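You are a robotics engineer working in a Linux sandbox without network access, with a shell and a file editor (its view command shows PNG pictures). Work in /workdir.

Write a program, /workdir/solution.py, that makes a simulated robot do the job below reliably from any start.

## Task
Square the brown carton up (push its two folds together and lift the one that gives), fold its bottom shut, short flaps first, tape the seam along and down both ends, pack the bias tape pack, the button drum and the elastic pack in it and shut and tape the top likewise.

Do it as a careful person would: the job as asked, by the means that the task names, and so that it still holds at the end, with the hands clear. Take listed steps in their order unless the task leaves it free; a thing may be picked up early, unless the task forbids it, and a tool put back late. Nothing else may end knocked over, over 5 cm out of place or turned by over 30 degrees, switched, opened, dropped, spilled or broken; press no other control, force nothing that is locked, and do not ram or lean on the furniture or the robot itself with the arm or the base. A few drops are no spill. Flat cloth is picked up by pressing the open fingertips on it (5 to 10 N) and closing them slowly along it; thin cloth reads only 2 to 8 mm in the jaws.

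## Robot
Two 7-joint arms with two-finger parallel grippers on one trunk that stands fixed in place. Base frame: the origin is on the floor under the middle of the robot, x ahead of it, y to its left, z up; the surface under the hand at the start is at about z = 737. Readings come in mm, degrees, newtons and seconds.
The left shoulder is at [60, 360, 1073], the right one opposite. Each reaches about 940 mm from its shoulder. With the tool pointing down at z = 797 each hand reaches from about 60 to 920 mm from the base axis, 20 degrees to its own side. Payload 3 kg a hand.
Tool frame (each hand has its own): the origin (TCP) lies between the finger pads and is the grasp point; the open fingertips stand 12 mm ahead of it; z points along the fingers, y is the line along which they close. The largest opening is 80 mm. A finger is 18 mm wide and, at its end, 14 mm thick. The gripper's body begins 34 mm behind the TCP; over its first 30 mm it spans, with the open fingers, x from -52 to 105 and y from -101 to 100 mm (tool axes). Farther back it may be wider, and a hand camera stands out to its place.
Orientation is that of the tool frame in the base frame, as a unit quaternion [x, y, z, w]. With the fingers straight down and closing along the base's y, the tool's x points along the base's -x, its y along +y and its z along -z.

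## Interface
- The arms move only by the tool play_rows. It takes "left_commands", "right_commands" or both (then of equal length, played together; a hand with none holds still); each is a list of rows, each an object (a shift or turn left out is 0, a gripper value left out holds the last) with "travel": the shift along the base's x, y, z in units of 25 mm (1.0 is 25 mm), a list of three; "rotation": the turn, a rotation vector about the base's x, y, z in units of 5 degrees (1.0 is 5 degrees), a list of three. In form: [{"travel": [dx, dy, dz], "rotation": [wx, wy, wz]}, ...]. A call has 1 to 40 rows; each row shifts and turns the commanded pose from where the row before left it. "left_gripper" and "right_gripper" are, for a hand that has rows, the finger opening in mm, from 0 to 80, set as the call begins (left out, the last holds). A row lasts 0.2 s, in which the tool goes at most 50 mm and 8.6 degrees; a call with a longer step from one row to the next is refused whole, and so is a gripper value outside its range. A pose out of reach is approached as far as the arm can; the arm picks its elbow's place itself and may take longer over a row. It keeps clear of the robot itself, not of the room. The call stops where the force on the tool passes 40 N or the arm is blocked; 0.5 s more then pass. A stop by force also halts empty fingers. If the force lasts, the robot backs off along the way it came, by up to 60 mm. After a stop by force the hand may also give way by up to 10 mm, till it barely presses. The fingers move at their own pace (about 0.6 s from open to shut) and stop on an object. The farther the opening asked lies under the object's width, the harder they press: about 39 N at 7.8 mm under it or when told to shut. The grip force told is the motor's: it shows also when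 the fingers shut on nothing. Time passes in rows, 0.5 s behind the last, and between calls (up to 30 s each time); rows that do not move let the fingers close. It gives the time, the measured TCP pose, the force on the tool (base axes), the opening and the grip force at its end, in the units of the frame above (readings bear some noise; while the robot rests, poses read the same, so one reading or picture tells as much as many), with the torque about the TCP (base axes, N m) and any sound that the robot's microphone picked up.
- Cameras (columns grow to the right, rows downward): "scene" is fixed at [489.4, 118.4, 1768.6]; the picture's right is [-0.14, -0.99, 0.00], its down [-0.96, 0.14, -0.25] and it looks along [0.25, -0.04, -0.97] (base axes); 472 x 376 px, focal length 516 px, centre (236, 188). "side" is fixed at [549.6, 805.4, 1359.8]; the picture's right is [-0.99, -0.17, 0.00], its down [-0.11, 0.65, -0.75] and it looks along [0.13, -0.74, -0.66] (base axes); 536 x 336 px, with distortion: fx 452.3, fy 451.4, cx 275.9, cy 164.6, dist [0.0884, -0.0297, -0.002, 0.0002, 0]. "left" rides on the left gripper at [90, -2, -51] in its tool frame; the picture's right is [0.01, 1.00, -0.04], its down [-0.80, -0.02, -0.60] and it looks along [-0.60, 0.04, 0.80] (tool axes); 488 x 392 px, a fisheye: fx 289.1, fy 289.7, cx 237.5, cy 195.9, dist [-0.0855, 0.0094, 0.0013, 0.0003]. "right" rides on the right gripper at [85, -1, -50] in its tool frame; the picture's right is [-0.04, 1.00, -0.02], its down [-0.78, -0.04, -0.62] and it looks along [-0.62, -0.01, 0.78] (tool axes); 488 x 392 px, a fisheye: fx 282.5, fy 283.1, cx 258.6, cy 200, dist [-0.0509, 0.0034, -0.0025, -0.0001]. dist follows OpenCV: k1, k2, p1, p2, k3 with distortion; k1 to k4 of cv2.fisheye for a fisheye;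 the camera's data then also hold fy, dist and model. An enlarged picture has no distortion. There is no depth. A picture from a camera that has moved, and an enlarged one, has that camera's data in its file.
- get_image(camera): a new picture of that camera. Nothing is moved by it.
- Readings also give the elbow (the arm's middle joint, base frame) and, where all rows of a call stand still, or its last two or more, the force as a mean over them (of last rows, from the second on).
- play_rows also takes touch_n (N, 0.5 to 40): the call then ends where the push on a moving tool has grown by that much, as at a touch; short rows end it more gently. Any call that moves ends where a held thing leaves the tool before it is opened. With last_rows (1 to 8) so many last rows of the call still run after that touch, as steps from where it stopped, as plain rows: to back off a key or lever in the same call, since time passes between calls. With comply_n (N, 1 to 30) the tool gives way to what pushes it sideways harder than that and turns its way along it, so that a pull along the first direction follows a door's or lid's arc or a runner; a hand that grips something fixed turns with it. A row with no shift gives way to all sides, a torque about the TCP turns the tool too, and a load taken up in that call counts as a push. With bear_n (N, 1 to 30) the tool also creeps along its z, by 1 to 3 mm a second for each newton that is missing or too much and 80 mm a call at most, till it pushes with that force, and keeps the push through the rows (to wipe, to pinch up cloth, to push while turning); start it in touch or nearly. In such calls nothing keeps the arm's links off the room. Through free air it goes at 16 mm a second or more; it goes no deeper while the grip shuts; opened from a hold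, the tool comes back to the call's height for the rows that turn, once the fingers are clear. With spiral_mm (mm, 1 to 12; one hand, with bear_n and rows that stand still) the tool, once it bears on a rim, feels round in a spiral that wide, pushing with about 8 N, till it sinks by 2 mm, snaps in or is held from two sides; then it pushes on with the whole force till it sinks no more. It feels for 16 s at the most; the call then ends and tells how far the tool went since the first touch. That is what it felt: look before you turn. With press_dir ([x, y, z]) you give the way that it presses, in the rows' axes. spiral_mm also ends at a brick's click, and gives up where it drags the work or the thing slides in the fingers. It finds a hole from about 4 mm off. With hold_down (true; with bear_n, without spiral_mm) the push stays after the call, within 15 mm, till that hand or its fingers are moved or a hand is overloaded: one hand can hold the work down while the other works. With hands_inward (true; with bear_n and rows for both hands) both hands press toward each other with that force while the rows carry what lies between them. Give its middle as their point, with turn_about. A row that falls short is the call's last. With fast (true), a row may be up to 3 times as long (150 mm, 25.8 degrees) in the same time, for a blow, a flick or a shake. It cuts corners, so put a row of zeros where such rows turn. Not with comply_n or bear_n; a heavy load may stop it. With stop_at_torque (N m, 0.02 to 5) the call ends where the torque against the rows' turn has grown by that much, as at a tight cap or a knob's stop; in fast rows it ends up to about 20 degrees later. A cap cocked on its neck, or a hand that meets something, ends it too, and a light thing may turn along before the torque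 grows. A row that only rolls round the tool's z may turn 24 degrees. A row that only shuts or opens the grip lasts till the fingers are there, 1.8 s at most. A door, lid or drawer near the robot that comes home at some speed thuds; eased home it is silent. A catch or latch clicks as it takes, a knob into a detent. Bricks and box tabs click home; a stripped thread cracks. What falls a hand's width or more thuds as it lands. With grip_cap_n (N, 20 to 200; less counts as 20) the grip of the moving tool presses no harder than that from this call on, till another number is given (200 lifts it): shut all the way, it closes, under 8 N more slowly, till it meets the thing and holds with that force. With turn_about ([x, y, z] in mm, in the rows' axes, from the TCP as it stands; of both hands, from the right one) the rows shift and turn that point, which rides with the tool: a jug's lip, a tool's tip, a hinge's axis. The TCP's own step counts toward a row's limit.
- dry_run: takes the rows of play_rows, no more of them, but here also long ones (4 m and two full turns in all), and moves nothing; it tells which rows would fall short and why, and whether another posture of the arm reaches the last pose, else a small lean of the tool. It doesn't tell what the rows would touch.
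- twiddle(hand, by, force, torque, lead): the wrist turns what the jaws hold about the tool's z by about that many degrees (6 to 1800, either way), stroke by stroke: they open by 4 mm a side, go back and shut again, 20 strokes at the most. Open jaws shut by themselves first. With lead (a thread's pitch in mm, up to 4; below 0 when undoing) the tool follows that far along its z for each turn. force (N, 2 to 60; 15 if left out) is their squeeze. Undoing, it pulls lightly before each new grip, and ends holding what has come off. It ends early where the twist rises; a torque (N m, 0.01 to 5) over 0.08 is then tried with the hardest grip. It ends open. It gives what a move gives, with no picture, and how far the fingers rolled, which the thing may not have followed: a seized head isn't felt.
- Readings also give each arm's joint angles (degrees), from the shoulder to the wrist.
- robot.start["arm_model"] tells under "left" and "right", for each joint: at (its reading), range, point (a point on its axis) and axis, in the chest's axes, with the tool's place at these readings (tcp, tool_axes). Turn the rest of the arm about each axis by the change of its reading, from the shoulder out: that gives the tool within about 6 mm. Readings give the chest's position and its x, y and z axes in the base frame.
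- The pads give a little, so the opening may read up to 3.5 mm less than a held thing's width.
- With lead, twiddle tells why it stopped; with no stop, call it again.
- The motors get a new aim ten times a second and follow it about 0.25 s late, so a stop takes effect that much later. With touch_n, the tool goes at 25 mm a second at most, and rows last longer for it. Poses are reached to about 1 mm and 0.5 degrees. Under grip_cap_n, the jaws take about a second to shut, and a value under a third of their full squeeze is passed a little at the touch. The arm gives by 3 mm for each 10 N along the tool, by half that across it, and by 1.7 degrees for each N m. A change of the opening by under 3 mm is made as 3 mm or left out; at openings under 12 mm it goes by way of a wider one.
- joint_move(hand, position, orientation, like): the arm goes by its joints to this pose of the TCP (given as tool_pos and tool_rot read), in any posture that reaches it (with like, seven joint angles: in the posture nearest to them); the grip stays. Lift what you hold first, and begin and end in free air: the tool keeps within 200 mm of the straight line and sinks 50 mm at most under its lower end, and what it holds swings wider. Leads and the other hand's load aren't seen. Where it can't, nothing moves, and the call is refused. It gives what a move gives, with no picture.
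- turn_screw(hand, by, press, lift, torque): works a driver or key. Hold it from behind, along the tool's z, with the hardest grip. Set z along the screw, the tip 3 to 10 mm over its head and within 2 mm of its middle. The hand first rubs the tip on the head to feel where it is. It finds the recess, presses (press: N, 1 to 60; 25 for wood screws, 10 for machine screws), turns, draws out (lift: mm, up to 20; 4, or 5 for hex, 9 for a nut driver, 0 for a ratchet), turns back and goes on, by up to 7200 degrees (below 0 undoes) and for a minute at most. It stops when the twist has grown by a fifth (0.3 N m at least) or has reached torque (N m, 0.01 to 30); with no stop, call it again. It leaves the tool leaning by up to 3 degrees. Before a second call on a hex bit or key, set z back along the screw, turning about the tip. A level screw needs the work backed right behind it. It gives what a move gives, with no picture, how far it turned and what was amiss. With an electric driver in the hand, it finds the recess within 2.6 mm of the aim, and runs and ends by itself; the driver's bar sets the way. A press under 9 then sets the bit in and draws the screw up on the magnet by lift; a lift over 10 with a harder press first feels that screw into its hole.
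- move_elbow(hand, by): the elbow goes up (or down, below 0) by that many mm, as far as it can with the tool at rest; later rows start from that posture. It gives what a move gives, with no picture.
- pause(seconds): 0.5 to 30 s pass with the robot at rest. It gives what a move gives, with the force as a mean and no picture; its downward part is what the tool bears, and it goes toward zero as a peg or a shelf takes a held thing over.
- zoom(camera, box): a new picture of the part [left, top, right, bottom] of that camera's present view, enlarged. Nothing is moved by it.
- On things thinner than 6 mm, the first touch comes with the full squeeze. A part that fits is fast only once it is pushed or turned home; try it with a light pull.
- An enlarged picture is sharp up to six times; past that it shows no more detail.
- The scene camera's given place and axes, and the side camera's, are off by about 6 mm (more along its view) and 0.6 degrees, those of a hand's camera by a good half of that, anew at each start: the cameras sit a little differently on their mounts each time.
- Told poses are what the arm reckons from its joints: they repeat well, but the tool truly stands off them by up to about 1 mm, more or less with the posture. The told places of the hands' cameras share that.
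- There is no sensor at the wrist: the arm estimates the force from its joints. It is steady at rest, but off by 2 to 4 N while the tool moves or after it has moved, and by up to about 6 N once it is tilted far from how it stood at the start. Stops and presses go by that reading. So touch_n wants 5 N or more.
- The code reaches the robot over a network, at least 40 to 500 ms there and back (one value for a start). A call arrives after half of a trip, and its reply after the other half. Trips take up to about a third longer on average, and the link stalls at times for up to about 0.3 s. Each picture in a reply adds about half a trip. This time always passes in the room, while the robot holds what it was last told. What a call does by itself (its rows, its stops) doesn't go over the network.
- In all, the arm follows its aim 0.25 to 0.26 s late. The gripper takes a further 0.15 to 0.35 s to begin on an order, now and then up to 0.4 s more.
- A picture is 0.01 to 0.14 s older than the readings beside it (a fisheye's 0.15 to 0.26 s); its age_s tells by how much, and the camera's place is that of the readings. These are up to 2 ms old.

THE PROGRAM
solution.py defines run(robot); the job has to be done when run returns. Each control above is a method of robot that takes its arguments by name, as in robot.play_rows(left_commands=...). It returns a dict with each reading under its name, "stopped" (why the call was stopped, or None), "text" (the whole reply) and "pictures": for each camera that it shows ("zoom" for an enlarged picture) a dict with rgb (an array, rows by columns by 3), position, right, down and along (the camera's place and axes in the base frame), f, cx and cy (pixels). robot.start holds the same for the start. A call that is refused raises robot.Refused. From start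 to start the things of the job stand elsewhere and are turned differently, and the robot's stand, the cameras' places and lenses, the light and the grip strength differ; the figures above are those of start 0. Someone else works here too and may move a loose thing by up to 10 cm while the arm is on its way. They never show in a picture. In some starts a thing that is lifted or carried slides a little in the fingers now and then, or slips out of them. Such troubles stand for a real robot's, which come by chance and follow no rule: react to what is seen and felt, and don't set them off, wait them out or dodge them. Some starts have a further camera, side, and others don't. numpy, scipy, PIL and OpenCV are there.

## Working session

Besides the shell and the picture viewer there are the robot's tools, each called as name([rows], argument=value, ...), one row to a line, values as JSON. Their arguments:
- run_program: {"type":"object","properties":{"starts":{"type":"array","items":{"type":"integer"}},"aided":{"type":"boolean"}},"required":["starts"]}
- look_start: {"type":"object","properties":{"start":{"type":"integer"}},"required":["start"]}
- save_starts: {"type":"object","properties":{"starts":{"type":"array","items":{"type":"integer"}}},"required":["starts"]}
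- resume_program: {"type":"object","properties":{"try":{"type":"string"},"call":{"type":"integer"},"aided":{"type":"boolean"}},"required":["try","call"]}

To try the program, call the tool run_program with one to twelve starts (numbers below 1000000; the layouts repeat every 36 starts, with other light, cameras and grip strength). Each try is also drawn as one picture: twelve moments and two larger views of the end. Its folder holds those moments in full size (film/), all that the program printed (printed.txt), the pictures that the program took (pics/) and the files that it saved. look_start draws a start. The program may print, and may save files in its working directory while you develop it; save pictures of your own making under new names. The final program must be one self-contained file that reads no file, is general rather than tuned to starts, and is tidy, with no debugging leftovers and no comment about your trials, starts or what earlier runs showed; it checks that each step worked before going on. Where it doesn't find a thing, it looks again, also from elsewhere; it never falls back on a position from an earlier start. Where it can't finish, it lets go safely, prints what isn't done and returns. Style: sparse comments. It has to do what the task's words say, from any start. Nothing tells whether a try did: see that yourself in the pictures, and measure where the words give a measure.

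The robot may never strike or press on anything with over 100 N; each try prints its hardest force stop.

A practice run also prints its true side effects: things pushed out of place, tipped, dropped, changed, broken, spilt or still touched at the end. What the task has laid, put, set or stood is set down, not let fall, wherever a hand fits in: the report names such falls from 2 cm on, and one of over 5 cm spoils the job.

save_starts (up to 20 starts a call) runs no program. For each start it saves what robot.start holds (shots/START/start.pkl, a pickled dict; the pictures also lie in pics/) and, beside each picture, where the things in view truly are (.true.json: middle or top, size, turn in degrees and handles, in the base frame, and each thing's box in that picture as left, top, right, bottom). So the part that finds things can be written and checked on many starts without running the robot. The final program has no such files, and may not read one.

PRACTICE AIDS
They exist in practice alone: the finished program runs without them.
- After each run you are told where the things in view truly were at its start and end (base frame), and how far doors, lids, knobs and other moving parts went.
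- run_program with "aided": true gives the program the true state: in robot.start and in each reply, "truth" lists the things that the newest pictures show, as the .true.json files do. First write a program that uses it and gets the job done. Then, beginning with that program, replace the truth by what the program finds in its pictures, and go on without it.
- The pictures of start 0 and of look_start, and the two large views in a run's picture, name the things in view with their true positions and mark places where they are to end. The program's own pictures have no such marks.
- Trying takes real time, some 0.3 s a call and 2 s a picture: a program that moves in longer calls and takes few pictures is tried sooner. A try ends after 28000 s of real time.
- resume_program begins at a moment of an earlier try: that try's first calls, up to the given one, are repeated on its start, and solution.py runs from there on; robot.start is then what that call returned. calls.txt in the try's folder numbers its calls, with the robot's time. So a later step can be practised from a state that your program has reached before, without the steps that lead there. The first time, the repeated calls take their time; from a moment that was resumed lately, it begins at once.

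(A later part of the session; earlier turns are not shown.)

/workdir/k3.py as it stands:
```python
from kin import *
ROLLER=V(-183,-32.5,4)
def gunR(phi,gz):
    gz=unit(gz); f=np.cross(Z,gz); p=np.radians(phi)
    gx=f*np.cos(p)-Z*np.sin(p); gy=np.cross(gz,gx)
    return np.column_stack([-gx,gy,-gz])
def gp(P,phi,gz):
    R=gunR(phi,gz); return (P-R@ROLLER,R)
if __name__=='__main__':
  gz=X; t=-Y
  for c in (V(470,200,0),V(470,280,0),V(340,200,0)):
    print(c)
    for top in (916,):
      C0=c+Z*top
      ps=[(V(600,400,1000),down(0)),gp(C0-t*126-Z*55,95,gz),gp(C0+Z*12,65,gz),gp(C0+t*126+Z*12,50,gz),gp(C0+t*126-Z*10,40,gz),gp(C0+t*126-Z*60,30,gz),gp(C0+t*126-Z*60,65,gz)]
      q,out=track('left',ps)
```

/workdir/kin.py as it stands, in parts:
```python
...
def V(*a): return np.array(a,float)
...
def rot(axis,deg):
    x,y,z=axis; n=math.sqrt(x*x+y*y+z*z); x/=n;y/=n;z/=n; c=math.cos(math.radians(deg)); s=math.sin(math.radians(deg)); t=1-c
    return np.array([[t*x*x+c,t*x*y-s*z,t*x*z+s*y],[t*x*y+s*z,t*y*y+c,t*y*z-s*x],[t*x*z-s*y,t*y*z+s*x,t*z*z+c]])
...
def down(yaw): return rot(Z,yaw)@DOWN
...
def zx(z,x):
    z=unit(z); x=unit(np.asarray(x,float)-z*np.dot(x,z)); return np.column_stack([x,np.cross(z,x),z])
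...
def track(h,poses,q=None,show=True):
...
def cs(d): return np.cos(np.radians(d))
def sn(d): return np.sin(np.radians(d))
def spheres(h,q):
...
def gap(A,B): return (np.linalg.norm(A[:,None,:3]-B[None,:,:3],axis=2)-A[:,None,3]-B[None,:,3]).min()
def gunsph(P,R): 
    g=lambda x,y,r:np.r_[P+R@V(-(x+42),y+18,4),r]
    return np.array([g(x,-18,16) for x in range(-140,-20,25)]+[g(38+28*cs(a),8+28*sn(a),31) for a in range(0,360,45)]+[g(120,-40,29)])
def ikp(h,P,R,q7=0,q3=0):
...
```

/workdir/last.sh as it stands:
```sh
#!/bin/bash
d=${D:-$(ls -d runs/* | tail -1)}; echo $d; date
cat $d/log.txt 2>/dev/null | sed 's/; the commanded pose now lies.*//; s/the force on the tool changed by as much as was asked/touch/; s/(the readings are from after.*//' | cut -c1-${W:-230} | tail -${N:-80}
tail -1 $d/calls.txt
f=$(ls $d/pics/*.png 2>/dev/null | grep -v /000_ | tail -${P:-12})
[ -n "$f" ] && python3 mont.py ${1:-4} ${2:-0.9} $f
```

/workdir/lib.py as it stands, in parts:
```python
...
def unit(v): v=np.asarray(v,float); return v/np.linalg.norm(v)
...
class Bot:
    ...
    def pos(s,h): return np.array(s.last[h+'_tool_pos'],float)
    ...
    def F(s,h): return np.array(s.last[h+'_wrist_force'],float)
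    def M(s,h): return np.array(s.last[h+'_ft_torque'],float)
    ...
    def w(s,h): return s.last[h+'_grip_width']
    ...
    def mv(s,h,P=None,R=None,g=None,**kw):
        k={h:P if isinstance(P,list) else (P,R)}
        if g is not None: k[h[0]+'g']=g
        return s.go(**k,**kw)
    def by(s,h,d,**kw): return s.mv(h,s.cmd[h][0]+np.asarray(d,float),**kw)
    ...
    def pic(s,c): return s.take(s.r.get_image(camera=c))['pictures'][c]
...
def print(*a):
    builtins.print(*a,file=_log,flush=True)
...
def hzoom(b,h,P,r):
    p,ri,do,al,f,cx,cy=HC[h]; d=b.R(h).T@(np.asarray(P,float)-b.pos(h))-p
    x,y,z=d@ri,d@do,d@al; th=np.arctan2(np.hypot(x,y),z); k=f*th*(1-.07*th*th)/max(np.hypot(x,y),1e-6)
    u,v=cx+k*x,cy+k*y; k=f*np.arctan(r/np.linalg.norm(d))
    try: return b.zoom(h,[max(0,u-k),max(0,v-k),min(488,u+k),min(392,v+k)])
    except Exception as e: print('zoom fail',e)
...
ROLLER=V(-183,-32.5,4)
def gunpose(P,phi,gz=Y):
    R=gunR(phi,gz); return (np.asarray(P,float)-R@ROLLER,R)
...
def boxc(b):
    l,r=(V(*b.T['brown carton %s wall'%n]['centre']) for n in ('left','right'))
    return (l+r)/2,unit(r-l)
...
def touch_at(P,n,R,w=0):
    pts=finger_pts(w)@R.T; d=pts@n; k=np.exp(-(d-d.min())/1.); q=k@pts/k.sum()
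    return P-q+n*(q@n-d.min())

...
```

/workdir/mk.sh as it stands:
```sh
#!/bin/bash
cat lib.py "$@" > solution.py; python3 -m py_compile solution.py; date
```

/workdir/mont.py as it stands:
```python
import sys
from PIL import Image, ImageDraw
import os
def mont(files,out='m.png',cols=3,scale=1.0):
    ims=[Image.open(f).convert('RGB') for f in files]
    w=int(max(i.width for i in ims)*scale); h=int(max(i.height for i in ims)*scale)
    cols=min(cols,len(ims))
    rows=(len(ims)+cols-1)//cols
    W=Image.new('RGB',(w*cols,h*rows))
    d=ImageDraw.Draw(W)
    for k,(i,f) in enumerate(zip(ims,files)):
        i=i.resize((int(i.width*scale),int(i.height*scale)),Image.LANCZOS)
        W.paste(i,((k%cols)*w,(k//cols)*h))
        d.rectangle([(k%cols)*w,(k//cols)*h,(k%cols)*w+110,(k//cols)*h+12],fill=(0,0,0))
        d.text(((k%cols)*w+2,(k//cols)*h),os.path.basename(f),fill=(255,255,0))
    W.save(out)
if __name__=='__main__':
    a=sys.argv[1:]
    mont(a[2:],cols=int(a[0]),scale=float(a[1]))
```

```bash
cd /workdir && cat > k7.py <<'E'
from kin import *
from k3 import gp
import itertools
for az,C0 in ((100,V(565,110,916)),(100,V(565,60,916)),(100,V(565,175,916)),(100,V(565,110,842))):
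    v=rot(Z,az)@X; u=-np.cross(Z,v)
    ps=[(V(600,420,1100),down(10)),gp(C0-u*160+v*120+Z*20,60,v),gp(C0-u*150-Z*20,85,v),gp(C0-u*126-Z*50,85,v),gp(C0-u*126+Z*12,85,v),gp(C0-u*95+Z*12,95,v),gp(C0-u*60+Z*12,100,v)]
    q=None; LS=[]
    for p in ps:
        q,o=track('left',[p],q,False); LS.append(np.vstack([spheres('left',q),gunsph(*p)])); print(o,end='')
    print(); LS=LS[2:]
    for hu,be,ti in itertools.product((45,70),(0,30,50),(0,20,35)):
        d=u*cs(be)-v*sn(be); R=zx(-Z*cs(ti)-d*sn(ti),d); P=C0+u*hu+Z*14
        q,e,m=ikp('right',P,R,-120,15); S=spheres('right',q)
        print(C0,hu,be,ti,q.round(),'e%.0f m%.0f'%(e,m),[int(gap(S,L)) for L in LS])
E
python3 k7.py | cut -c1-150
```

```text
[(np.float64(1.248047119405172e-06), np.float64(57.50388000748757))][(np.float64(0.00031237810032830527), np.float64(18.00220784391965))][(np.float64(
[565. 110. 916.] 45 0 0 [  30.   41.   15.   80.  -11.   60. -143.] e0 m58 [-3, -19, -19, -16, -20]
[565. 110. 916.] 45 0 20 [  31.   60.   15.   45.   -3.   93. -148.] e0 m39 [37, 28, 20, 20, 6]
[565. 110. 916.] 45 0 35 [  33.   74.   16.   20.    1.  117. -148.] e48 m14 [58, 40, 42, 44, 31]
[565. 110. 916.] 45 30 0 [  30.   41.   15.   80.  -11.   60. -113.] e0 m58 [-3, -19, -19, -16, -20]
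[565. 110. 916.] 45 30 20 [  27.   50.   15.   64.    6.   78. -123.] e0 m49 [53, 43, 34, 30, 20]
[565. 110. 916.] 45 30 35 [  27.   63.   15.   43.   15.   95. -125.] e0 m36 [95, 82, 80, 85, 71]
[565. 110. 916.] 45 50 0 [ 30.  41.  15.  80. -11.  60. -93.] e0 m58 [-3, -19, -19, -16, -20]
[565. 110. 916.] 45 50 20 [  26.   45.   15.   75.   10.   66. -107.] e0 m54 [52, 38, 33, 30, 22]
[565. 110. 916.] 45 50 35 [  23.   49.   15.   69.   23.   75. -114.] e0 m50 [96, 85, 82, 80, 60]
[565. 110. 916.] 70 0 0 [  30.   46.   15.   72.  -12.   64. -144.] e0 m53 [14, -4, -13, -17, -20]
[565. 110. 916.] 70 0 20 [  34.   73.   14.   20.   -4.  105. -150.] e15 m14 [42, 24, 26, 29, 15]
[565. 110. 916.] 70 0 35 [  32.   75.   16.   20.    0.  117. -148.] e74 m14 [66, 47, 50, 51, 37]
[565. 110. 916.] 70 30 0 [  30.   46.   15.   72.  -12.   64. -114.] e0 m53 [14, -4, -13, -17, -20]
[565. 110. 916.] 70 30 20 [  28.   58.   15.   50.    4.   84. -123.] e0 m41 [64, 55, 49, 47, 33]
[565. 110. 916.] 70 30 35 [  28.   75.   18.   20.   10.  106. -122.] e21 m14 [103, 86, 89, 94, 83]
[565. 110. 916.] 70 50 0 [ 30.  46.  15.  72. -12.  64. -94.] e0 m53 [14, -4, -14, -18, -20]
[565. 110. 916.] 70 50 20 [  26.   50.   15.   65.    8.   71. -107.] e0 m49 [66, 55, 46, 43, 32]
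[565. 110. 916.] 70 50 35 [  24.   56.   15.   57.   21.   80. -113.] e0 m43 [109, 99, 94, 96, 78]
[(np.float64(1.248047119405172e-06), np.float64(57.50388000748757))][(np.float64(0.0003916989223718178), np.float64(17.3906762677598))][(np.float64(0.
[565.  60. 916.] 45 0 0 [  25.   35.   15.   90.  -10.   56. -146.] e0 m63 [-7, -22, -24, -21, -26]
[565.  60. 916.] 45 0 20 [  26.   49.   15.   65.   -2.   85. -152.] e0 m50 [36, 31, 13, 18, 4]
[565.  60. 916.] 45 0 35 [  30.   74.   15.   20.    1.  118. -151.] e16 m14 [49, 36, 37, 41, 30]
[565.  60. 916.] 45 30 0 [  25.   35.   15.   90.  -10.   56. -116.] e0 m64 [-7, -22, -24, -21, -26]
[565.  60. 916.] 45 30 20 [  23.   43.   15.   76.    6.   74. -127.] e0 m56 [48, 43, 27, 27, 16]
[565.  60. 916.] 45 30 35 [  21.   52.   15.   61.   15.   89. -130.] e0 m47 [91, 81, 72, 82, 68]
[565.  60. 916.] 45 50 0 [ 26.  35.  15.  90. -10.  56. -96.] e0 m64 [-7, -23, -24, -22, -27]
[565.  60. 916.] 45 50 20 [  22.   39.   15.   85.   11.   64. -111.] e0 m60 [48, 36, 30, 26, 17]
[565.  60. 916.] 45 50 35 [  19.   43.   15.   78.   24.   73. -119.] e0 m56 [90, 85, 72, 78, 60]
[565.  60. 916.] 70 0 0 [  25.   39.   15.   83.  -11.   59. -147.] e0 m60 [9, -6, -18, -22, -25]
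[565.  60. 916.] 70 0 20 [  27.   56.   15.   51.   -3.   91. -152.] e0 m43 [46, 38, 30, 35, 22]
[565.  60. 916.] 70 0 35 [  29.   74.   15.   20.    0.  118. -151.] e42 m14 [55, 42, 43, 47, 35]
[565.  60. 916.] 70 30 0 [  25.   39.   15.   83.  -11.   59. -117.] e0 m60 [9, -6, -18, -22, -25]
[565.  60. 916.] 70 30 20 [  23.   49.   15.   66.    5.   78. -127.] e0 m50 [60, 54, 40, 45, 30]
[565.  60. 916.] 70 30 35 [  23.   61.   15.   45.   14.   97. -128.] e0 m38 [95, 90, 83, 91, 83]
[565.  60. 916.] 70 50 0 [ 26.  39.  15.  83. -11.  59. -97.] e0 m60 [9, -6, -18, -22, -25]
[565.  60. 916.] 70 50 20 [  22.   44.   15.   76.   10.   67. -111.] e0 m55 [60, 54, 41, 40, 28]
[565.  60. 916.] 70 50 35 [  19.   49.   15.   69.   22.   77. -117.] e0 m50 [103, 95, 85, 95, 78]
[(np.float64(1.248047119405172e-06), np.float64(57.50388000748757))][(np.float64(2.431568293780955e-06), np.float64(21.056780136503534))][(np.float64(
[565. 175. 916.] 45 0 0 [  36.   52.   15.   61.  -13.   68. -140.] e0 m47 [2, -14, -13, -10, -15]
[565. 175. 916.] 45 0 20 [  39.   74.   14.   20.   -3.  104. -145.] e37 m14 [38, 18, 18, 13, 5]
[565. 175. 916.] 45 0 35 [  36.   75.   18.   20.    1.  115. -143.] e94 m14 [65, 46, 43, 40, 29]
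[565. 175. 916.] 45 30 0 [  36.   52.   15.   61.  -13.   68. -110.] e0 m47 [2, -14, -12, -10, -15]
[565. 175. 916.] 45 30 20 [  37.   74.   16.   20.    2.   96. -118.] e4 m14 [58, 39, 39, 35, 26]
[565. 175. 916.] 45 30 35 [  32.   76.   21.   20.    9.  103. -118.] e37 m14 [101, 78, 84, 82, 52]
[565. 175. 916.] 45 50 0 [ 36.  52.  15.  61. -13.  68. -90.] e0 m47 [2, -14, -13, -10, -15]
[565. 175. 916.] 45 50 20 [  32.   56.   15.   56.    8.   73. -102.] e0 m43 [57, 42, 39, 36, 30]
[565. 175. 916.] 45 50 35 [  29.   61.   15.   48.   21.   80. -107.] e0 m38 [106, 85, 87, 85, 60]
[565. 175. 916.] 70 0 0 [  37.   60.   15.   47.  -14.   74. -142.] e0 m39 [17, -3, -10, -13, -15]
[565. 175. 916.] 70 0 20 [  38.   74.   13.   20.   -3.  104. -146.] e60 m14 [46, 26, 24, 21, 12]
[565. 175. 916.] 70 0 35 [  35.   75.   17.   20.    0.  115. -144.] e119 m14 [73, 54, 50, 48, 38]
[565. 175. 916.] 70 30 0 [  37.   60.   15.   47.  -14.   74. -112.] e0 m39 [17, -3, -10, -13, -15]
[565. 175. 916.] 70 30 20 [  36.   74.   16.   20.    2.   96. -118.] e29 m14 [67, 48, 47, 44, 35]
[565. 175. 916.] 70 30 35 [  31.   76.   22.   20.    7.  103. -118.] e65 m14 [110, 90, 92, 90, 61]
[565. 175. 916.] 70 50 0 [ 37.  60.  15.  47. -13.  74. -92.] e0 m39 [17, -3, -10, -13, -16]
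[565. 175. 916.] 70 50 20 [  34.   68.   15.   32.    6.   84. -101.] e0 m26 [73, 55, 51, 48, 39]
[565. 175. 916.] 70 50 35 [  31.   77.   18.   20.   16.   92. -103.] e13 m14 [116, 101, 101, 100, 75]
[(np.float64(1.248047119405172e-06), np.float64(57.50388000748757))][(np.float64(0.00031965212665368474), np.float64(17.9766513004966))][(np.float64(0
[565. 110. 842.] 45 0 0 [  29.   47.   15.   81.  -14.   53. -142.] e0 m52 [0, -13, -16, -13, -17]
[565. 110. 842.] 45 0 20 [  31.   64.   15.   49.   -4.   86. -149.] e0 m35 [42, 37, 21, 20, 6]
[565. 110. 842.] 45 0 35 [  33.   80.   16.   20.    1.  112. -149.] e44 m14 [58, 43, 41, 47, 33]
[565. 110. 842.] 45 30 0 [  29.   47.   15.   81.  -14.   53. -112.] e0 m52 [0, -13, -16, -13, -17]
[565. 110. 842.] 45 30 20 [  27.   55.   15.   66.    5.   71. -125.] e0 m44 [58, 47, 33, 29, 18]
[565. 110. 842.] 45 30 35 [  27.   68.   15.   45.   14.   89. -128.] e0 m31 [96, 86, 79, 84, 69]
[565. 110. 842.] 45 50 0 [ 30.  47.  15.  81. -14.  53. -92.] e0 m52 [0, -13, -16, -13, -18]
[565. 110. 842.] 45 50 20 [  26.   51.   15.   76.    9.   60. -109.] e0 m48 [55, 42, 32, 28, 20]
[565. 110. 842.] 45 50 35 [  23.   55.   15.   69.   22.   69. -117.] e0 m44 [100, 85, 81, 78, 60]
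[565. 110. 842.] 70 0 0 [  29.   52.   15.   73.  -14.   57. -143.] e0 m47 [16, 0, -12, -16, -18]
[565. 110. 842.] 70 0 20 [  35.   79.   14.   20.   -4.   99. -151.] e11 m14 [43, 28, 26, 32, 17]
[565. 110. 842.] 70 0 35 [  32.   80.   15.   20.   -0.  112. -150.] e69 m14 [65, 50, 49, 54, 40]
[565. 110. 842.] 70 30 0 [  29.   52.   15.   73.  -14.   57. -113.] e0 m47 [16, 0, -12, -15, -18]
[565. 110. 842.] 70 30 20 [  28.   62.   15.   53.    3.   77. -124.] e0 m37 [68, 61, 48, 46, 32]
[565. 110. 842.] 70 30 35 [  29.   81.   18.   20.   10.  100. -125.] e19 m14 [100, 87, 86, 94, 82]
[565. 110. 842.] 70 50 0 [ 30.  52.  15.  73. -14.  57. -93.] e0 m47 [15, 0, -12, -16, -18]
[565. 110. 842.] 70 50 20 [  26.   56.   15.   66.    8.   64. -108.] e0 m43 [69, 59, 45, 42, 31]
[565. 110. 842.] 70 50 35 [  24.   62.   15.   57.   21.   74. -115.] e0 m37 [111, 103, 93, 95, 78]
```

```bash
cd /workdir && cat >> lib.py <<'E'
def tip_at(P,n,R,w,side):
    s=np.sign(R[:,1]@side); pts=np.array([[sx*9,s*(w/2+y),12] for sx in (-1,1) for y in (0,13.5)])@R.T
    d=pts@n; k=np.exp(-(d-d.min())/1.); q=k@pts/k.sum()
    return P-q+n*(q@n-d.min())
E
cat > exp/e20.py <<'E'
def run(robot):
    b=Bot(robot); c=V(563.6,110.8,910); v=rot(Z,100)@X; u=np.cross(v,Z)
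    def B(a,bb,w): return c+u*a+v*bb+Z*w
    RB=zx(-v*sn(35)-Z*cs(35),-u)
    def back(a,r=45,off=0):
        d=Z*cs(a)-v*sn(a); n=v*cs(a)+Z*sn(a); return touch_at(B(-35,77,4)+d*r+n*(2+off),n,RB),RB
    b.mv('left',*back(25,45,50),g=0); b.mv('left',[back(30),back(50),back(70),back(90),back(90,45,-10)],step=8); b.st('back'); print(b.q('left'))
    b.mv('right',g=80,still=4); b.st('open'); b.pic('left')
    d=unit(u-v); RH=zx(-Z*cs(30)-d*sn(30),d)
    def near(a,r=55,off=0):
        d=Z*cs(a)+v*sn(a); n=-v*cs(a)+Z*sn(a); return tip_at(B(17,-77,4)+d*r+n*(2+off),n,RH,80,-v),RH
    b.mv('right',*near(0,60,15))
    for a in ((0,58),(20,56),(40,54),(60,52),(80,50),(90,48,-9)):
        b.mv('right',*near(*a),step=8); b.st(a)
    b.pic('right'); b.pic('left')
    b.by('left',v*40+Z*40,step=15); b.st('left off'); b.pic('right')
    R=down(12); P=V(816,498,737+33)+rot(Z,12)@V(-42,-18,0)
    b.mv('left',[(B(0,220,60),RB),(P+Z*120,R)],g=50); b.mv('left',P,step=20); b.mv('left',g=0,still=5); print(b.w('left'))
    b.mv('left',P+Z*150,step=25); b.mv('left',V(600,420,1100),down(10),step=25); print(b.q('left'))
    b.pic('side'); b.st('ready'); print(b.q('left'),b.q('right'))
    cc,uu=boxc(b); c[:2]=cc[:2]; u=unit(uu*V(1,1,0)); v=np.cross(Z,u); print(c,u*100)
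    A=np.array([u,v,Z])
    def st(t):
        print(t,'roller',A@(b.pos('left')+b.R('left')@ROLLER-c),'F',A@b.F('left'),'M%.2f'%(b.M('left')@v),'FR',A@b.F('right'),b.w('left'),'box',A@(V(*b.T['brown carton']['centre'])-c))
    def g(a,w,phi,vv=0): return gunpose(B(a,vv,w),phi,v)
    b.mv('left',[g(-160,26,60,120),g(-150,-14,85),g(-140,-50,85)],step=20,still=2); st('near'); print(b.q('left')); b.pic('side')
    for p in ((-120,-50,85),(-120,-20,85),(-120,3,85),(-119,12,85),(-114,18,90),(-100,18,95),(-95,14,100),(-70,13,100),(-50,13,100)):
        b.mv('left',*g(*p),step=6,still=2); st(p)
    print(b.q('left'),b.q('right')); b.pic('side'); b.pic('scene')
    b.by('right',Z*25,step=15); b.st('off')
    RS=zx(-Z*cs(35)+v*sn(35),-v); P=touch_at(B(30,-56,6),Z,RS)
    b.mv('right',P+Z*18,RS); b.mv('right',P-Z*9,step=5); b.st('side'); b.pic('side'); b.pic('right')
    for p in ((-10,13,100),(40,13,95),(80,13,90),(108,14,80),(108,14,60),(110,15,40),(118,12,40),(121,4,40),(120,-10,40),(120,-30,40),(120,-50,40)):
        b.mv('left',*g(*p),step=8,turn=5,still=2); st(p)
    b.st(''); b.pic('side'); b.pic('right'); b.pic('scene'); print(b.q('left'),b.q('right'))
    for p in ((124,-55,50),(130,-62,60),(135,-70,70),(138,-80,80),(145,-90,85),(170,-80,85),(220,0,85)):
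        b.mv('left',*g(*p),step=8,turn=5,still=2); st(p)
    b.pic('scene'); b.pic('side'); print(b.q('left'),b.q('right'))
E
./mk.sh exp/e20.py
```

```text
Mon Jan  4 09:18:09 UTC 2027
```

resume_program(try="024_start0", call=107, aided=true)

```text
start 0: the program ran to its end; ended at 243 s after 62 calls; force stops 4, the hardest at 49 N; side effects: post carton front bottom is still touched; tape gun is still touched; picture: runs/027_start0/film.png
truly, at the start (base frame, mm): brown carton middle [676.0, 270.0, 739.0], turned -92.0 degrees; bias tape pack middle [707.0, -217.0, 765.0], turned -46.0 degrees; brown carton inside top [631.0, 272.0, 816.0], turned -92.0 degrees; button drum middle [677.0, -121.0, 766.0], turned -99.0 degrees; elastic pack middle [766.0, -140.0, 764.0], turned 176.0 degrees; brown carton left bottom flap middle [592.0, 309.0, 745.0], turned to 0.0 degrees (shut 90.0, open 0.0); brown carton front bottom flap middle [587.0, 274.0, 739.0], turned to 0.0 degrees (shut 90.0, open 0.0); brown carton left wall middle [677.0, 305.0, 745.0], turned to 2.0 degrees (shut 90.0, open 0.0); brown carton back bottom flap middle [581.0, 124.0, 748.0], turned to 0.0 degrees (shut 90.0, open 0.0); brown carton right bottom flap middle [583.0, 89.0, 741.0], turned to -0.0 degrees (shut 90.0, open 0.0); brown carton back wall middle [669.0, 120.0, 748.0], turned to 178.0 degrees (shut 90.0, open 0.0); brown carton left top flap middle [762.0, 301.0, 745.0], turned to 0.0 degrees (shut 90.0, open 0.0); brown carton front top flap middle [765.0, 266.0, 739.0], turned to 0.0 degrees (shut 90.0, open 0.0); order board middle [725.0, -175.0, 743.0], turned -99.0 degrees; brown carton right wall middle [668.0, 85.0, 741.0], turned to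 2.0 degrees (shut 90.0, open 0.0); small yellow t-shirt middle [645.0, -415.0, 790.0], its own corners (two of the hem, then the upper outer ends) [[634.0, -493.0, 760.0], [640.0, -421.0, 760.0], [752.0, -387.0, 760.0], [559.0, -453.0, 760.0]], the middle of its top edge [685.0, -337.0, 764.0], 20% lying open
truly, at the end (base frame, mm): brown carton middle [582.0, 25.0, 864.0], turned 12.0 degrees; bias tape pack middle [712.0, -230.0, 765.0], turned -41.0 degrees; brown carton inside top [566.0, 100.0, 908.0], turned 12.0 degrees; elastic pack middle [764.0, -150.0, 764.0], turned -179.0 degrees; brown carton front bottom flap middle [574.0, 62.0, 914.0], turned to 90.3 degrees (shut 90.0, open 0.0); brown carton right bottom flap middle [641.0, 118.0, 910.0], turned to 90.0 degrees (shut 90.0, open 0.0); red tape gun middle [749.0, 139.0, 1042.0], turned -92.0 degrees; brown carton back bottom flap middle [564.0, 139.0, 914.0], turned to 90.3 degrees (shut 90.0, open 0.0); brown carton left bottom flap middle [498.0, 84.0, 910.0], turned to 90.0 degrees (shut 90.0, open 0.0); brown carton right wall middle [679.0, 124.0, 864.0], turned to 87.4 degrees (shut 90.0, open 0.0); brown carton back wall middle [556.0, 176.0, 864.0], turned to 92.6 degrees (shut 90.0, open 0.0); brown carton front top flap middle [582.0, 26.0, 775.0], turned to 1.5 degrees (shut 90.0, open 0.0); brown carton left wall middle [460.0, 77.0, 864.0], turned to 87.4 degrees (shut 90.0, open 0.0); brown carton right top flap middle [679.0, 124.0, 779.0], turned to 0.1 degrees (shut 90.0, open 0.0); brown carton back top flap middle [556.0, 176.0, 775.0], turned to -0.0 degrees (shut 90.0, open 0.0); brown carton left top flap middle [460.0, 77.0, 779.0], turned to -0.0 degrees (shut 90.0, open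 0.0)
truly, parts that move: brown carton left bottom flap turns from 90 (shut) to 0 (open) degrees: 0 at the start, 0 to 90.1 on the way, 90 at the end; brown carton front bottom flap turns from 90 (shut) to 0 (open) degrees: 0 at the start, -0.2 to 90.3 on the way, 90.3 at the end; brown carton left wall turns from 90 (shut) to 0 (open) degrees: 2 at the start, 2 to 89.1 on the way, 87.4 at the end; brown carton back bottom flap turns from 90 (shut) to 0 (open) degrees: 0 at the start, 0 to 90.4 on the way, 90.3 at the end; brown carton right bottom flap turns from 90 (shut) to 0 (open) degrees: -0 at the start, -0 to 90.1 on the way, 90 at the end; brown carton back wall turns from 90 (shut) to 0 (open) degrees: 178 at the start, 90.9 to 178 on the way, 92.6 at the end; brown carton left top flap turns from 90 (shut) to 0 (open) degrees: 0 at the start, 0 to 0 on the way, -0 at the end; brown carton front top flap turns from 90 (shut) to 0 (open) degrees: 0 at the start, -0.3 to 3.2 on the way, 1.5 at the end
```

```bash
cd /workdir && P=16 ./last.sh 4 0.9
```

```text
runs/027_start0
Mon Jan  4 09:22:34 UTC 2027
back t153 L 524,135,932 F -3.7,7.0,23.6 R 624,39,977 F 5.8,-7.7,-1.6 W87 B[90 90 3 90] T[-0 0 2 0] c 580,26,864 y12 t90
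[  2.2   4.3  20.3 140.2  62.6  30.7 -21.5]
open t156 L 525,133,931 F -1.4,2.2,21.8 R 625,38,977 F 0.9,-0.8,-1.5 W87 B[90 90 1 90] T[-0 0 3 -1] c 580,24,864 y12 t90
(0, 58) t159 L 525,134,932 F -0.8,2.9,21.9 R 628,60,979 F 5.4,-3.2,0.7 W87 B[90 90 8 90] T[-0 0 3 -1] c 580,24,864 y12 t90
(20, 56) t160 L 524,135,931 F -0.9,5.3,21.8 R 625,77,974 F -1.3,-7.4,-0.8 W87 B[90 90 25 90] T[-0 0 2 -0] c 580,25,864 y12 t90
(40, 54) t162 L 524,135,931 F -1.4,5.3,22.0 R 622,94,963 F 3.1,-7.4,-1.0 W87 B[90 90 45 90] T[-0 0 2 0] c 580,25,864 y12 t90
(60, 52) t163 L 524,135,931 F -1.4,5.8,21.7 R 610,112,958 F 5.2,-5.7,1.2 W87 B[90 90 62 90] T[-0 0 2 0] c 580,26,864 y12 t90
(80, 50) t164 L 524,135,931 F -2.1,4.9,22.6 R 608,120,942 F 4.1,-4.7,1.0 W87 B[90 90 79 90] T[-0 0 2 -0] c 580,25,864 y12 t90
(90, 48, -9) t165 L 524,135,931 F 0.4,4.9,21.6 R 610,124,930 F -4.7,-8.6,14.8 W87 B[90 90 90 90] T[-0 0 2 -0] c 580,25,864 y12 t90
left off t167 L 516,172,964 F 2.3,-0.8,1.3 R 609,127,930 F -2.5,-2.1,13.8 W87 B[90 90 90 90] T[-0 0 -0 ?] c 580,28,864 y12 t90
21.9
[  0.   -1.6  -6.2 116.1  -0.2  65.6   4.3]
ready t180 L 601,420,1100 F 0.4,0.6,-2.3 R 610,126,930 F -2.6,-2.7,13.0 W87 B[90 90 90 90] T[-0 0 0 2] c 580,27,864 y12 t90
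[  0.   -1.6  -6.2 116.1  -0.2  65.6   4.3] [  19.5   52.6   24.8   64.8    9.1   75.4 -111.3]
[567.5 103.5 910. ] [98.  20.1  0. ]
near roller [-139.2    1.5  -49.1] F [ 5.4 -1.  -1.9] M-0.22 FR [-2.4 -1.8 13.7] 21.9 box [ -3.2 -77.5 -46. ]
[ 10.6 -14.    8.  160.8 116.6  75.2  35. ]
(-120, -50, 85) roller [-125.5    0.6  -50.1] F [-0.8 -0.  -1.2] M0.45 FR [-0.1 -0.7 12.9] 21.9 box [ -2.2 -77.7 -46. ]
   >> heard: rip
(-120, -20, 85) roller [-125.3    1.2  -20.4] F [-0.  -0.5 -3.5] M0.41 FR [ 0.1 -0.8 12.8] 21.9 box [ -2.2 -77.7 -46. ]
   >> heard: rip
(-120, 3, 85) roller [-125.2    1.1    2.9] F [ 1.6 -0.8 -2.9] M0.33 FR [ 0.2 -1.  12.8] 21.9 box [ -2.2 -77.7 -46. ]
(-119, 12, 85) roller [-119.9    0.5   12.6] F [ 2.6 -2.7 -3.4] M-0.08 FR [ 0.1 -1.  12.9] 21.9 box [ -2.2 -77.7 -46. ]
(-114, 18, 90) roller [-113.7   -0.    18.8] F [ 4.4 -2.4 -1. ] M-0.25 FR [ 0.1 -1.  12.9] 21.9 box [ -2.2 -77.7 -46. ]
   >> heard: rip
(-100, 18, 95) roller [-99.5   0.7  19.6] F [ 5.  -2.6  2.9] M-0.39 FR [ 0.2 -1.2 12.9] 21.9 box [ -2.2 -77.7 -46. ]
   >> heard: rip
(-95, 14, 100) roller [-91.9   0.2  19.5] F [ 6.3 -1.4 11.1] M-0.88 FR [ 0.5 -1.1 12.6] 21.9 box [ -2.2 -77.7 -46. ]
   >> heard: rip
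(-70, 13, 100) roller [-67.6  -0.5  19.5] F [ 2.2 -1.8 11.2] M-0.78 FR [ 0.7 -1.1 12.5] 21.9 box [ -2.2 -77.7 -46. ]
   >> heard: rip
(-50, 13, 100) roller [-47.3  -0.9  19.5] F [ 2.2 -2.8 12.3] M-0.78 FR [ 0.8 -1.1 12.4] 21.9 box [ -2.2 -77.7 -46. ]
[  8.6 -16.2   6.9 153.8 111.6  73.7  28.7] [  19.5   52.7   24.8   64.4    9.    75.5 -111.4]
off t202 L 456,84,1103 F 3.1,-2.4,12.4 R 611,125,947 F 2.9,-2.1,-2.3 W87 B[90 90 90 90] T[-0 0 ? 1] c 581,27,864 y12 t90
side t206 L 455,84,1103 F 5.3,-0.1,10.6 R 608,55,930 F -0.6,-1.5,16.7 W87 B[90 90 90 90] T[-0 0 ? 1] c 581,27,864 y12 t90
   >> heard: rip
(-10, 13, 100) roller [-7.9 -0.5 19.3] F [ 2.2 -1.6 10.9] M-0.84 FR [-0.5 -0.8 16.6] 21.9 box [ -2.2 -77.7 -46. ]
   >> heard: rip, rip
(40, 13, 95) roller [42.3 -0.2 19.4] F [ 1.  -2.  12.5] M-0.66 FR [-0.1 -0.7 16.4] 21.9 box [ -2.2 -77.7 -46. ]
   >> heard: rip
(80, 13, 90) roller [81.7 -0.1 19.7] F [ 3.1 -1.3 12.5] M-0.55 FR [-0.  -0.7 16.4] 21.9 box [ -2.2 -77.7 -46. ]
   >> heard: rip
(108, 14, 80) roller [106.4  -0.2  19.7] F [ 2.5 -0.7 13. ] M0.02 FR [-0.2 -0.8 16.4] 21.9 box [ -2.2 -77.7 -46. ]
(108, 14, 60) roller [104.8   0.3  19.4] F [ 4.5 -1.4  9.1] M0.22 FR [-0.7 -0.9 16.6] 21.9 box [ -2.2 -77.7 -46. ]
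(110, 15, 40) roller [106.8   0.6  18.6] F [ 2.7 -1.5  5.8] M0.50 FR [-0.7 -0.9 16.8] 21.9 box [ -2.2 -77.7 -46. ]
(118, 12, 40) roller [114.6   1.4  18.3] F [ 3.2 -1.8  6.3] M0.63 FR [-0.5 -0.9 16.7] 21.9 box [ -2.2 -77.7 -46. ]
(121, 4, 40) roller [117.4   0.8  16.1] F [ 7.2 -1.9 15. ] M1.03 FR [-0.3 -0.8 16.6] 22.2 box [ -2.2 -77.7 -46. ]
(120, -10, 40) roller [113.9   0.8   0.9] F [ 6.8 -1.9 13.5] M1.27 FR [-0.3 -0.8 16.6] 24.3 box [ -2.2 -77.7 -46. ]
   >> heard: rip
(120, -30, 40) roller [112.7   0.4 -17.2] F [ 7.  -2.3 13.4] M1.69 FR [-0.1 -0.7 16.6] 27.0 box [ -2.2 -77.7 -46. ]
   >> heard: rip
(120, -50, 40) roller [111.    0.5 -35.2] F [ 6.1 -1.9 16.4] M2.08 FR [-0.  -0.6 16.5] 29.7 box [ -2.2 -77.7 -46. ]
 t229 L 802,156,1009 F 6.3,-0.6,16.4 R 608,56,930 F 0.1,-0.6,16.5 W87 B[90 90 90 90] T[? 0 0 2] c 581,27,864 y12 t90
[ -0.4  45.1   2.3  83.4  96.9  79.  104.6] [ 10.   32.   24.9 103.5  32.4  39.8 -95.5]
(124, -55, 50) roller [112.    0.2 -39.4] F [ 8.2 -1.7 16.9] M2.44 FR [ 0.2 -0.7 16.4] 32.1 box [ -2.2 -77.7 -46. ]
   >> heard: rip
(130, -62, 60) roller [113.3  -0.6 -43.4] F [ 8.6 -1.6 24.9] M3.46 FR [ 0.4 -0.7 16.2] 35.1 box [ -2.2 -77.7 -46. ]
   >> heard: rip | stopped in row 6 (left hand): the force on the tool passed its limit at 40 N 
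(135, -70, 70) roller [106.6  -0.8 -42.7] F [ 4.3 -0.9  7.4] M1.37 FR [ 1.  -0.7  2.8] 37.5 box [ -1.4 -78.8 -46. ]
   >> stopped in row 4 (left hand): the force on the tool passed its limit at 46 N 
(138, -80, 80) roller [ 96.2  -3.8 -33.6] F [ 4.  -1.  10.4] M1.60 FR [ 3.6  0.8 -2.2] 35.4 box [ -1.4 -78.8 -46. ]
   >> stopped in row 4 (left hand): the force on the tool passed its limit at 45 N 
(145, -90, 85) roller [ 89.4  -4.  -30.4] F [ 2.7 -2.  11.3] M1.88 FR [ 2.4 -0.7 -0.7] 34.8 box [ -1.6 -79.8 -46. ]
   >> stopped in row 4 (left hand): the force on the tool passed its limit at 49 N 
(170, -80, 85) roller [ 98.5  -4.9 -29.7] F [ 3.8  1.5 12.2] M2.11 FR [ 2.9 -2.8 -1.5] 35.4 box [ -1.6 -79.8 -46. ]
   >> heard: rip, rip, snap
(220, 0, 85) roller [231.9   0.7  -0.3] F [ 5.2 -0.4 -3.7] M-0.22 FR [ 4.6 -0.3 -2.8] 21.9 box [ -1.6 -79.8 -46. ]
[-1.  30.9  4.1 94.8 97.1 76.9 54.5] [  9.9  31.9  24.9 103.5  32.3  40.  -95.3]
169 242.8 s get_image
```

View /workdir/m.png

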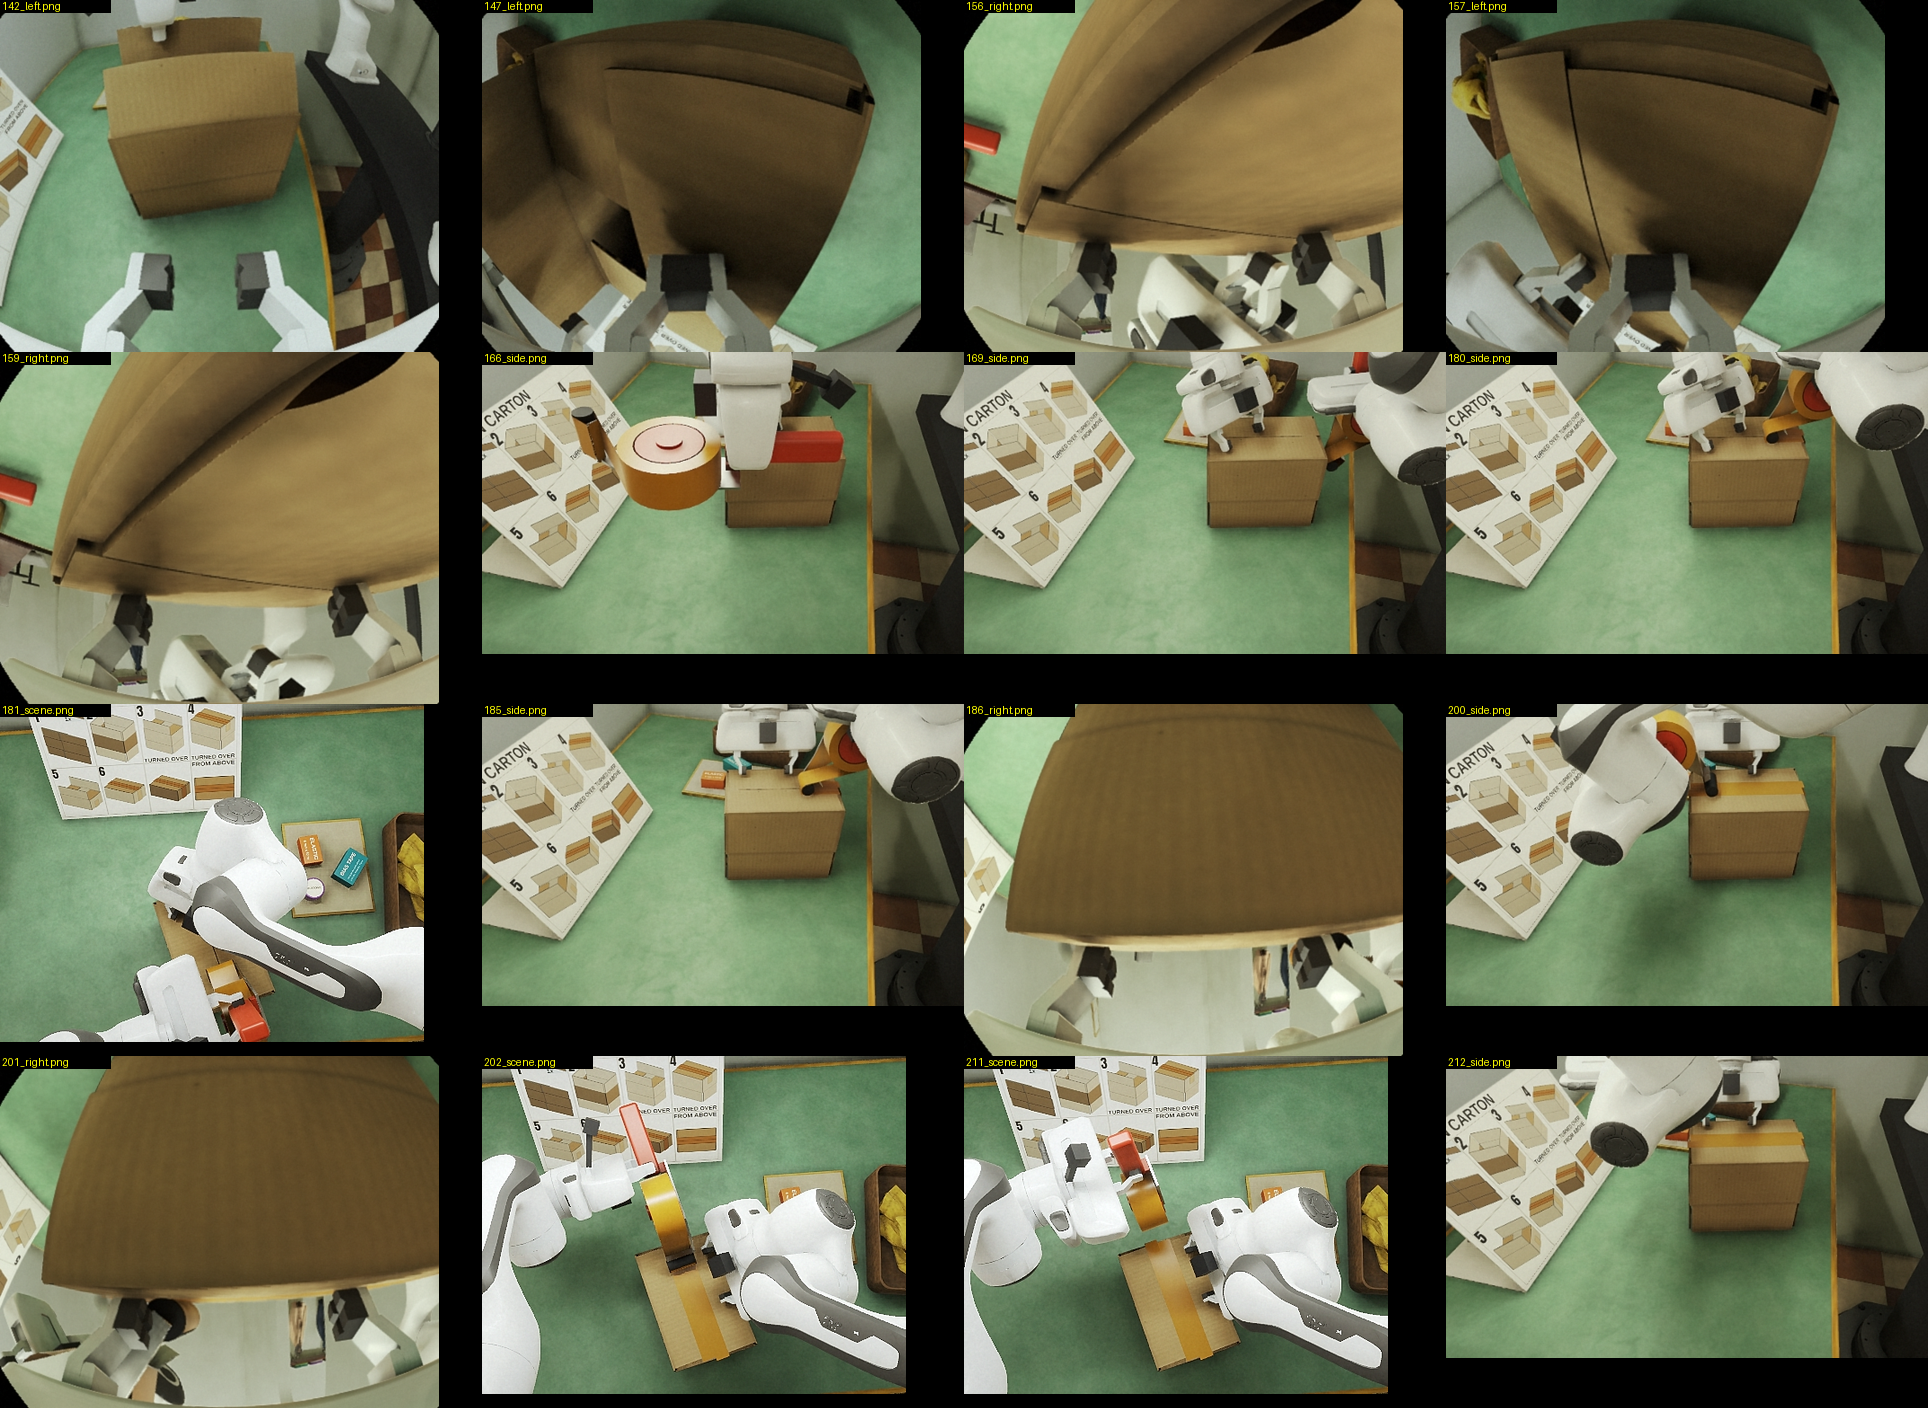

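```bash
cd /workdir && sed -n 140,160p runs/027_start0/calls.txt | cut -c1-100 | tr '\n' ';'; cat > exp/e21.py <<'E'
def run(robot):
    b=Bot(robot); c=V(568.5,103.5,910); u=unit(V(98,20.1,0)); v=np.cross(Z,u)
    def B(a,bb,w): return c+u*a+v*bb+Z*w
    A=np.array([u,v,Z])
    def st(t):
        print(t,'roller',A@(b.pos('left')+b.R('left')@ROLLER-c),'F',A@b.F('left'),'M%.2f'%(b.M('left')@v),'FR',A@b.F('right'),b.w('left'))
    def g(a,w,phi,vv=0): return gunpose(B(a,vv,w),phi,v)
    for p in ((108,14,60),(110,15,40),(120,17,40),(131,14,38),(133,0,38),(130,-8,38),(122,-10,38),(122,-30,38),(122,-50,38)):
        b.mv('left',*g(*p),step=8,turn=5,still=2); st(p)
    b.st(''); b.pic('side'); b.pic('left'); b.pic('scene'); print(b.q('left'),b.q('right'))
    for p in ((124,-55,50),(130,-62,60),(135,-70,70),(138,-80,80),(145,-90,85),(170,-80,85),(220,0,85)):
        b.mv('left',*g(*p),step=8,turn=5,still=2); st(p); hzoom(b,'left',B(114,0,-50),70)
    b.by('right',Z*30); b.mv('left',[g(160,60,60,150),(V(700,450,1000),down(10))])
    b.mv('right',B(100,0,120),zx(-Z,u)); b.mv('right',B(140,0,30),zx(-Z,u)); b.pic('right'); hzoom(b,'right',B(114,0,-30),90)
    b.mv('right',B(100,-200,120),zx(-Z,u)); b.mv('right',B(-100,-100,120),zx(-Z,-v));  b.mv('right',B(-150,0,50),zx(-Z,-u)); b.pic('right'); hzoom(b,'right',B(-114,0,-30),90)
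E
./mk.sh exp/e21.py
```

```text
140 201.2 s get_image;141 201.4 s get_image;142 202.4 s play_rows;143 204.2 s play_rows;144 205.9 s play_rows;145 206.0 s get_image;146 206.2 s get_image;147 208.2 s play_rows;148 211.0 s play_rows;149 213.4 s play_rows;150 215.9 s play_rows;151 218.7 s play_rows;152 221.5 s play_rows;153 222.9 s play_rows;154 224.2 s play_rows;155 225.6 s play_rows;156 227.2 s play_rows;157 228.8 s play_rows;158 228.9 s get_image;159 229.0 s get_image;160 229.1 s get_image;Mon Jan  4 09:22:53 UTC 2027
```

resume_program(try="027_start0", call=150, aided=true)

```text
start 0: the program crashed; ended at 258 s after 30 calls; force stops 1, the hardest at 40 N; side effects: tape gun is still touched; picture: runs/028_start0/film.png
truly, at the start (base frame, mm): brown carton middle [676.0, 270.0, 739.0], turned -92.0 degrees; bias tape pack middle [707.0, -217.0, 765.0], turned -46.0 degrees; brown carton inside top [631.0, 272.0, 816.0], turned -92.0 degrees; button drum middle [677.0, -121.0, 766.0], turned -99.0 degrees; elastic pack middle [766.0, -140.0, 764.0], turned 176.0 degrees; brown carton left bottom flap middle [592.0, 309.0, 745.0], turned to 0.0 degrees (shut 90.0, open 0.0); brown carton front bottom flap middle [587.0, 274.0, 739.0], turned to 0.0 degrees (shut 90.0, open 0.0); brown carton left wall middle [677.0, 305.0, 745.0], turned to 2.0 degrees (shut 90.0, open 0.0); brown carton back bottom flap middle [581.0, 124.0, 748.0], turned to 0.0 degrees (shut 90.0, open 0.0); brown carton right bottom flap middle [583.0, 89.0, 741.0], turned to -0.0 degrees (shut 90.0, open 0.0); brown carton back wall middle [669.0, 120.0, 748.0], turned to 178.0 degrees (shut 90.0, open 0.0); brown carton left top flap middle [762.0, 301.0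, 745.0], turned to 0.0 degrees (shut 90.0, open 0.0); brown carton front top flap middle [765.0, 266.0, 739.0], turned to 0.0 degrees (shut 90.0, open 0.0); order board middle [725.0, -175.0, 743.0], turned -99.0 degrees; brown carton right wall middle [668.0, 85.0, 741.0], turned to 2.0 degrees (shut 90.0, open 0.0); small yellow t-shirt middle [645.0, -415.0, 790.0], its own corners (two of the hem, then the upper outer ends) [[634.0, -493.0, 760.0], [640.0, -421.0, 760.0], [752.0, -387.0, 760.0], [559.0, -453.0, 760.0]], the middle of its top edge [685.0, -337.0, 764.0], 20% lying open
truly, at the end (base frame, mm): brown carton middle [566.0, -26.0, 864.0], turned 39.0 degrees; bias tape pack middle [712.0, -230.0, 765.0], turned -41.0 degrees; brown carton inside top [517.0, 34.0, 908.0], turned 39.0 degrees; button drum middle [674.0, -138.0, 766.0], turned -94.0 degrees; elastic pack middle [764.0, -150.0, 764.0], turned -179.0 degrees; red tape gun middle [740.0, 475.0, 997.0], turned 10.0 degrees; brown carton right wall middle [606.0, 105.0, 864.0], turned to 88.7 degrees (shut 90.0, open 0.0); brown carton right bottom flap middle [576.0, 81.0, 910.0], turned to 90.0 degrees (shut 90.0, open 0.0); brown carton front bottom flap middle [542.0, 3.0, 914.0], turned to 90.3 degrees (shut 90.0, open 0.0); brown carton right top flap middle [606.0, 105.0, 779.0], turned to 0.1 degrees (shut 90.0, open 0.0); brown carton back bottom flap middle [496.0, 66.0, 914.0], turned to 90.3 degrees (shut 90.0, open 0.0); brown carton back wall middle [472.0, 95.0, 864.0], turned to 91.3 degrees (shut 90.0, open 0.0); brown carton front top flap middle [566.0, -26.0, 775.0], turned to -0.1 degrees (shut 90.0, open 0.0); brown carton left bottom flap middle [462.0, -12.0,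 910.0], turned to 90.0 degrees (shut 90.0, open 0.0); brown carton back top flap middle [472.0, 95.0, 775.0], turned to 0.8 degrees (shut 90.0, open 0.0); brown carton left wall middle [431.0, -35.0, 864.0], turned to 88.7 degrees (shut 90.0, open 0.0)
truly, parts that move: brown carton left bottom flap turns from 90 (shut) to 0 (open) degrees: 0 at the start, 0 to 90 on the way, 90 at the end; brown carton front bottom flap turns from 90 (shut) to 0 (open) degrees: 0 at the start, -0.2 to 90.3 on the way, 90.3 at the end; brown carton left wall turns from 90 (shut) to 0 (open) degrees: 2 at the start, 2 to 89.1 on the way, 88.7 at the end; brown carton back bottom flap turns from 90 (shut) to 0 (open) degrees: 0 at the start, 0 to 90.3 on the way, 90.3 at the end; brown carton right bottom flap turns from 90 (shut) to 0 (open) degrees: -0 at the start, -0 to 90 on the way, 90 at the end; brown carton back wall turns from 90 (shut) to 0 (open) degrees: 178 at the start, 90.9 to 178 on the way, 91.3 at the end; brown carton left top flap turns from 90 (shut) to 0 (open) degrees: 0 at the start, 0 to 0 on the way, -0 at the end; brown carton front top flap turns from 90 (shut) to 0 (open) degrees: 0 at the start, -0.3 to 3.2 on the way, -0.1 at the end
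Traceback (most recent call last):
  File "solution.py", line 171, in run
    b.mv('right',B(100,0,120),zx(-Z,u)); b.mv('right',B(140,0,30),zx(-Z,u)); b.pic('right'); hzoom(b,'right',B(114,0,-30),90)
                                         ~~~~^^^^^^^^^^^^^^^^^^^^^^^^^^^^^^
  File "solution.py", line 71, in mv
    return s.go(**k,**kw)
           ~~~~^^^^^^^^^^
  File "solution.py", line 63, in go
    s.sync(paths); print('q',s.q('left'),s.q('right')); raise RuntimeError('reach')
                                                        ^^^^^^^^^^^^^^^^^^^^^^^^^^^
RuntimeError: reach
```

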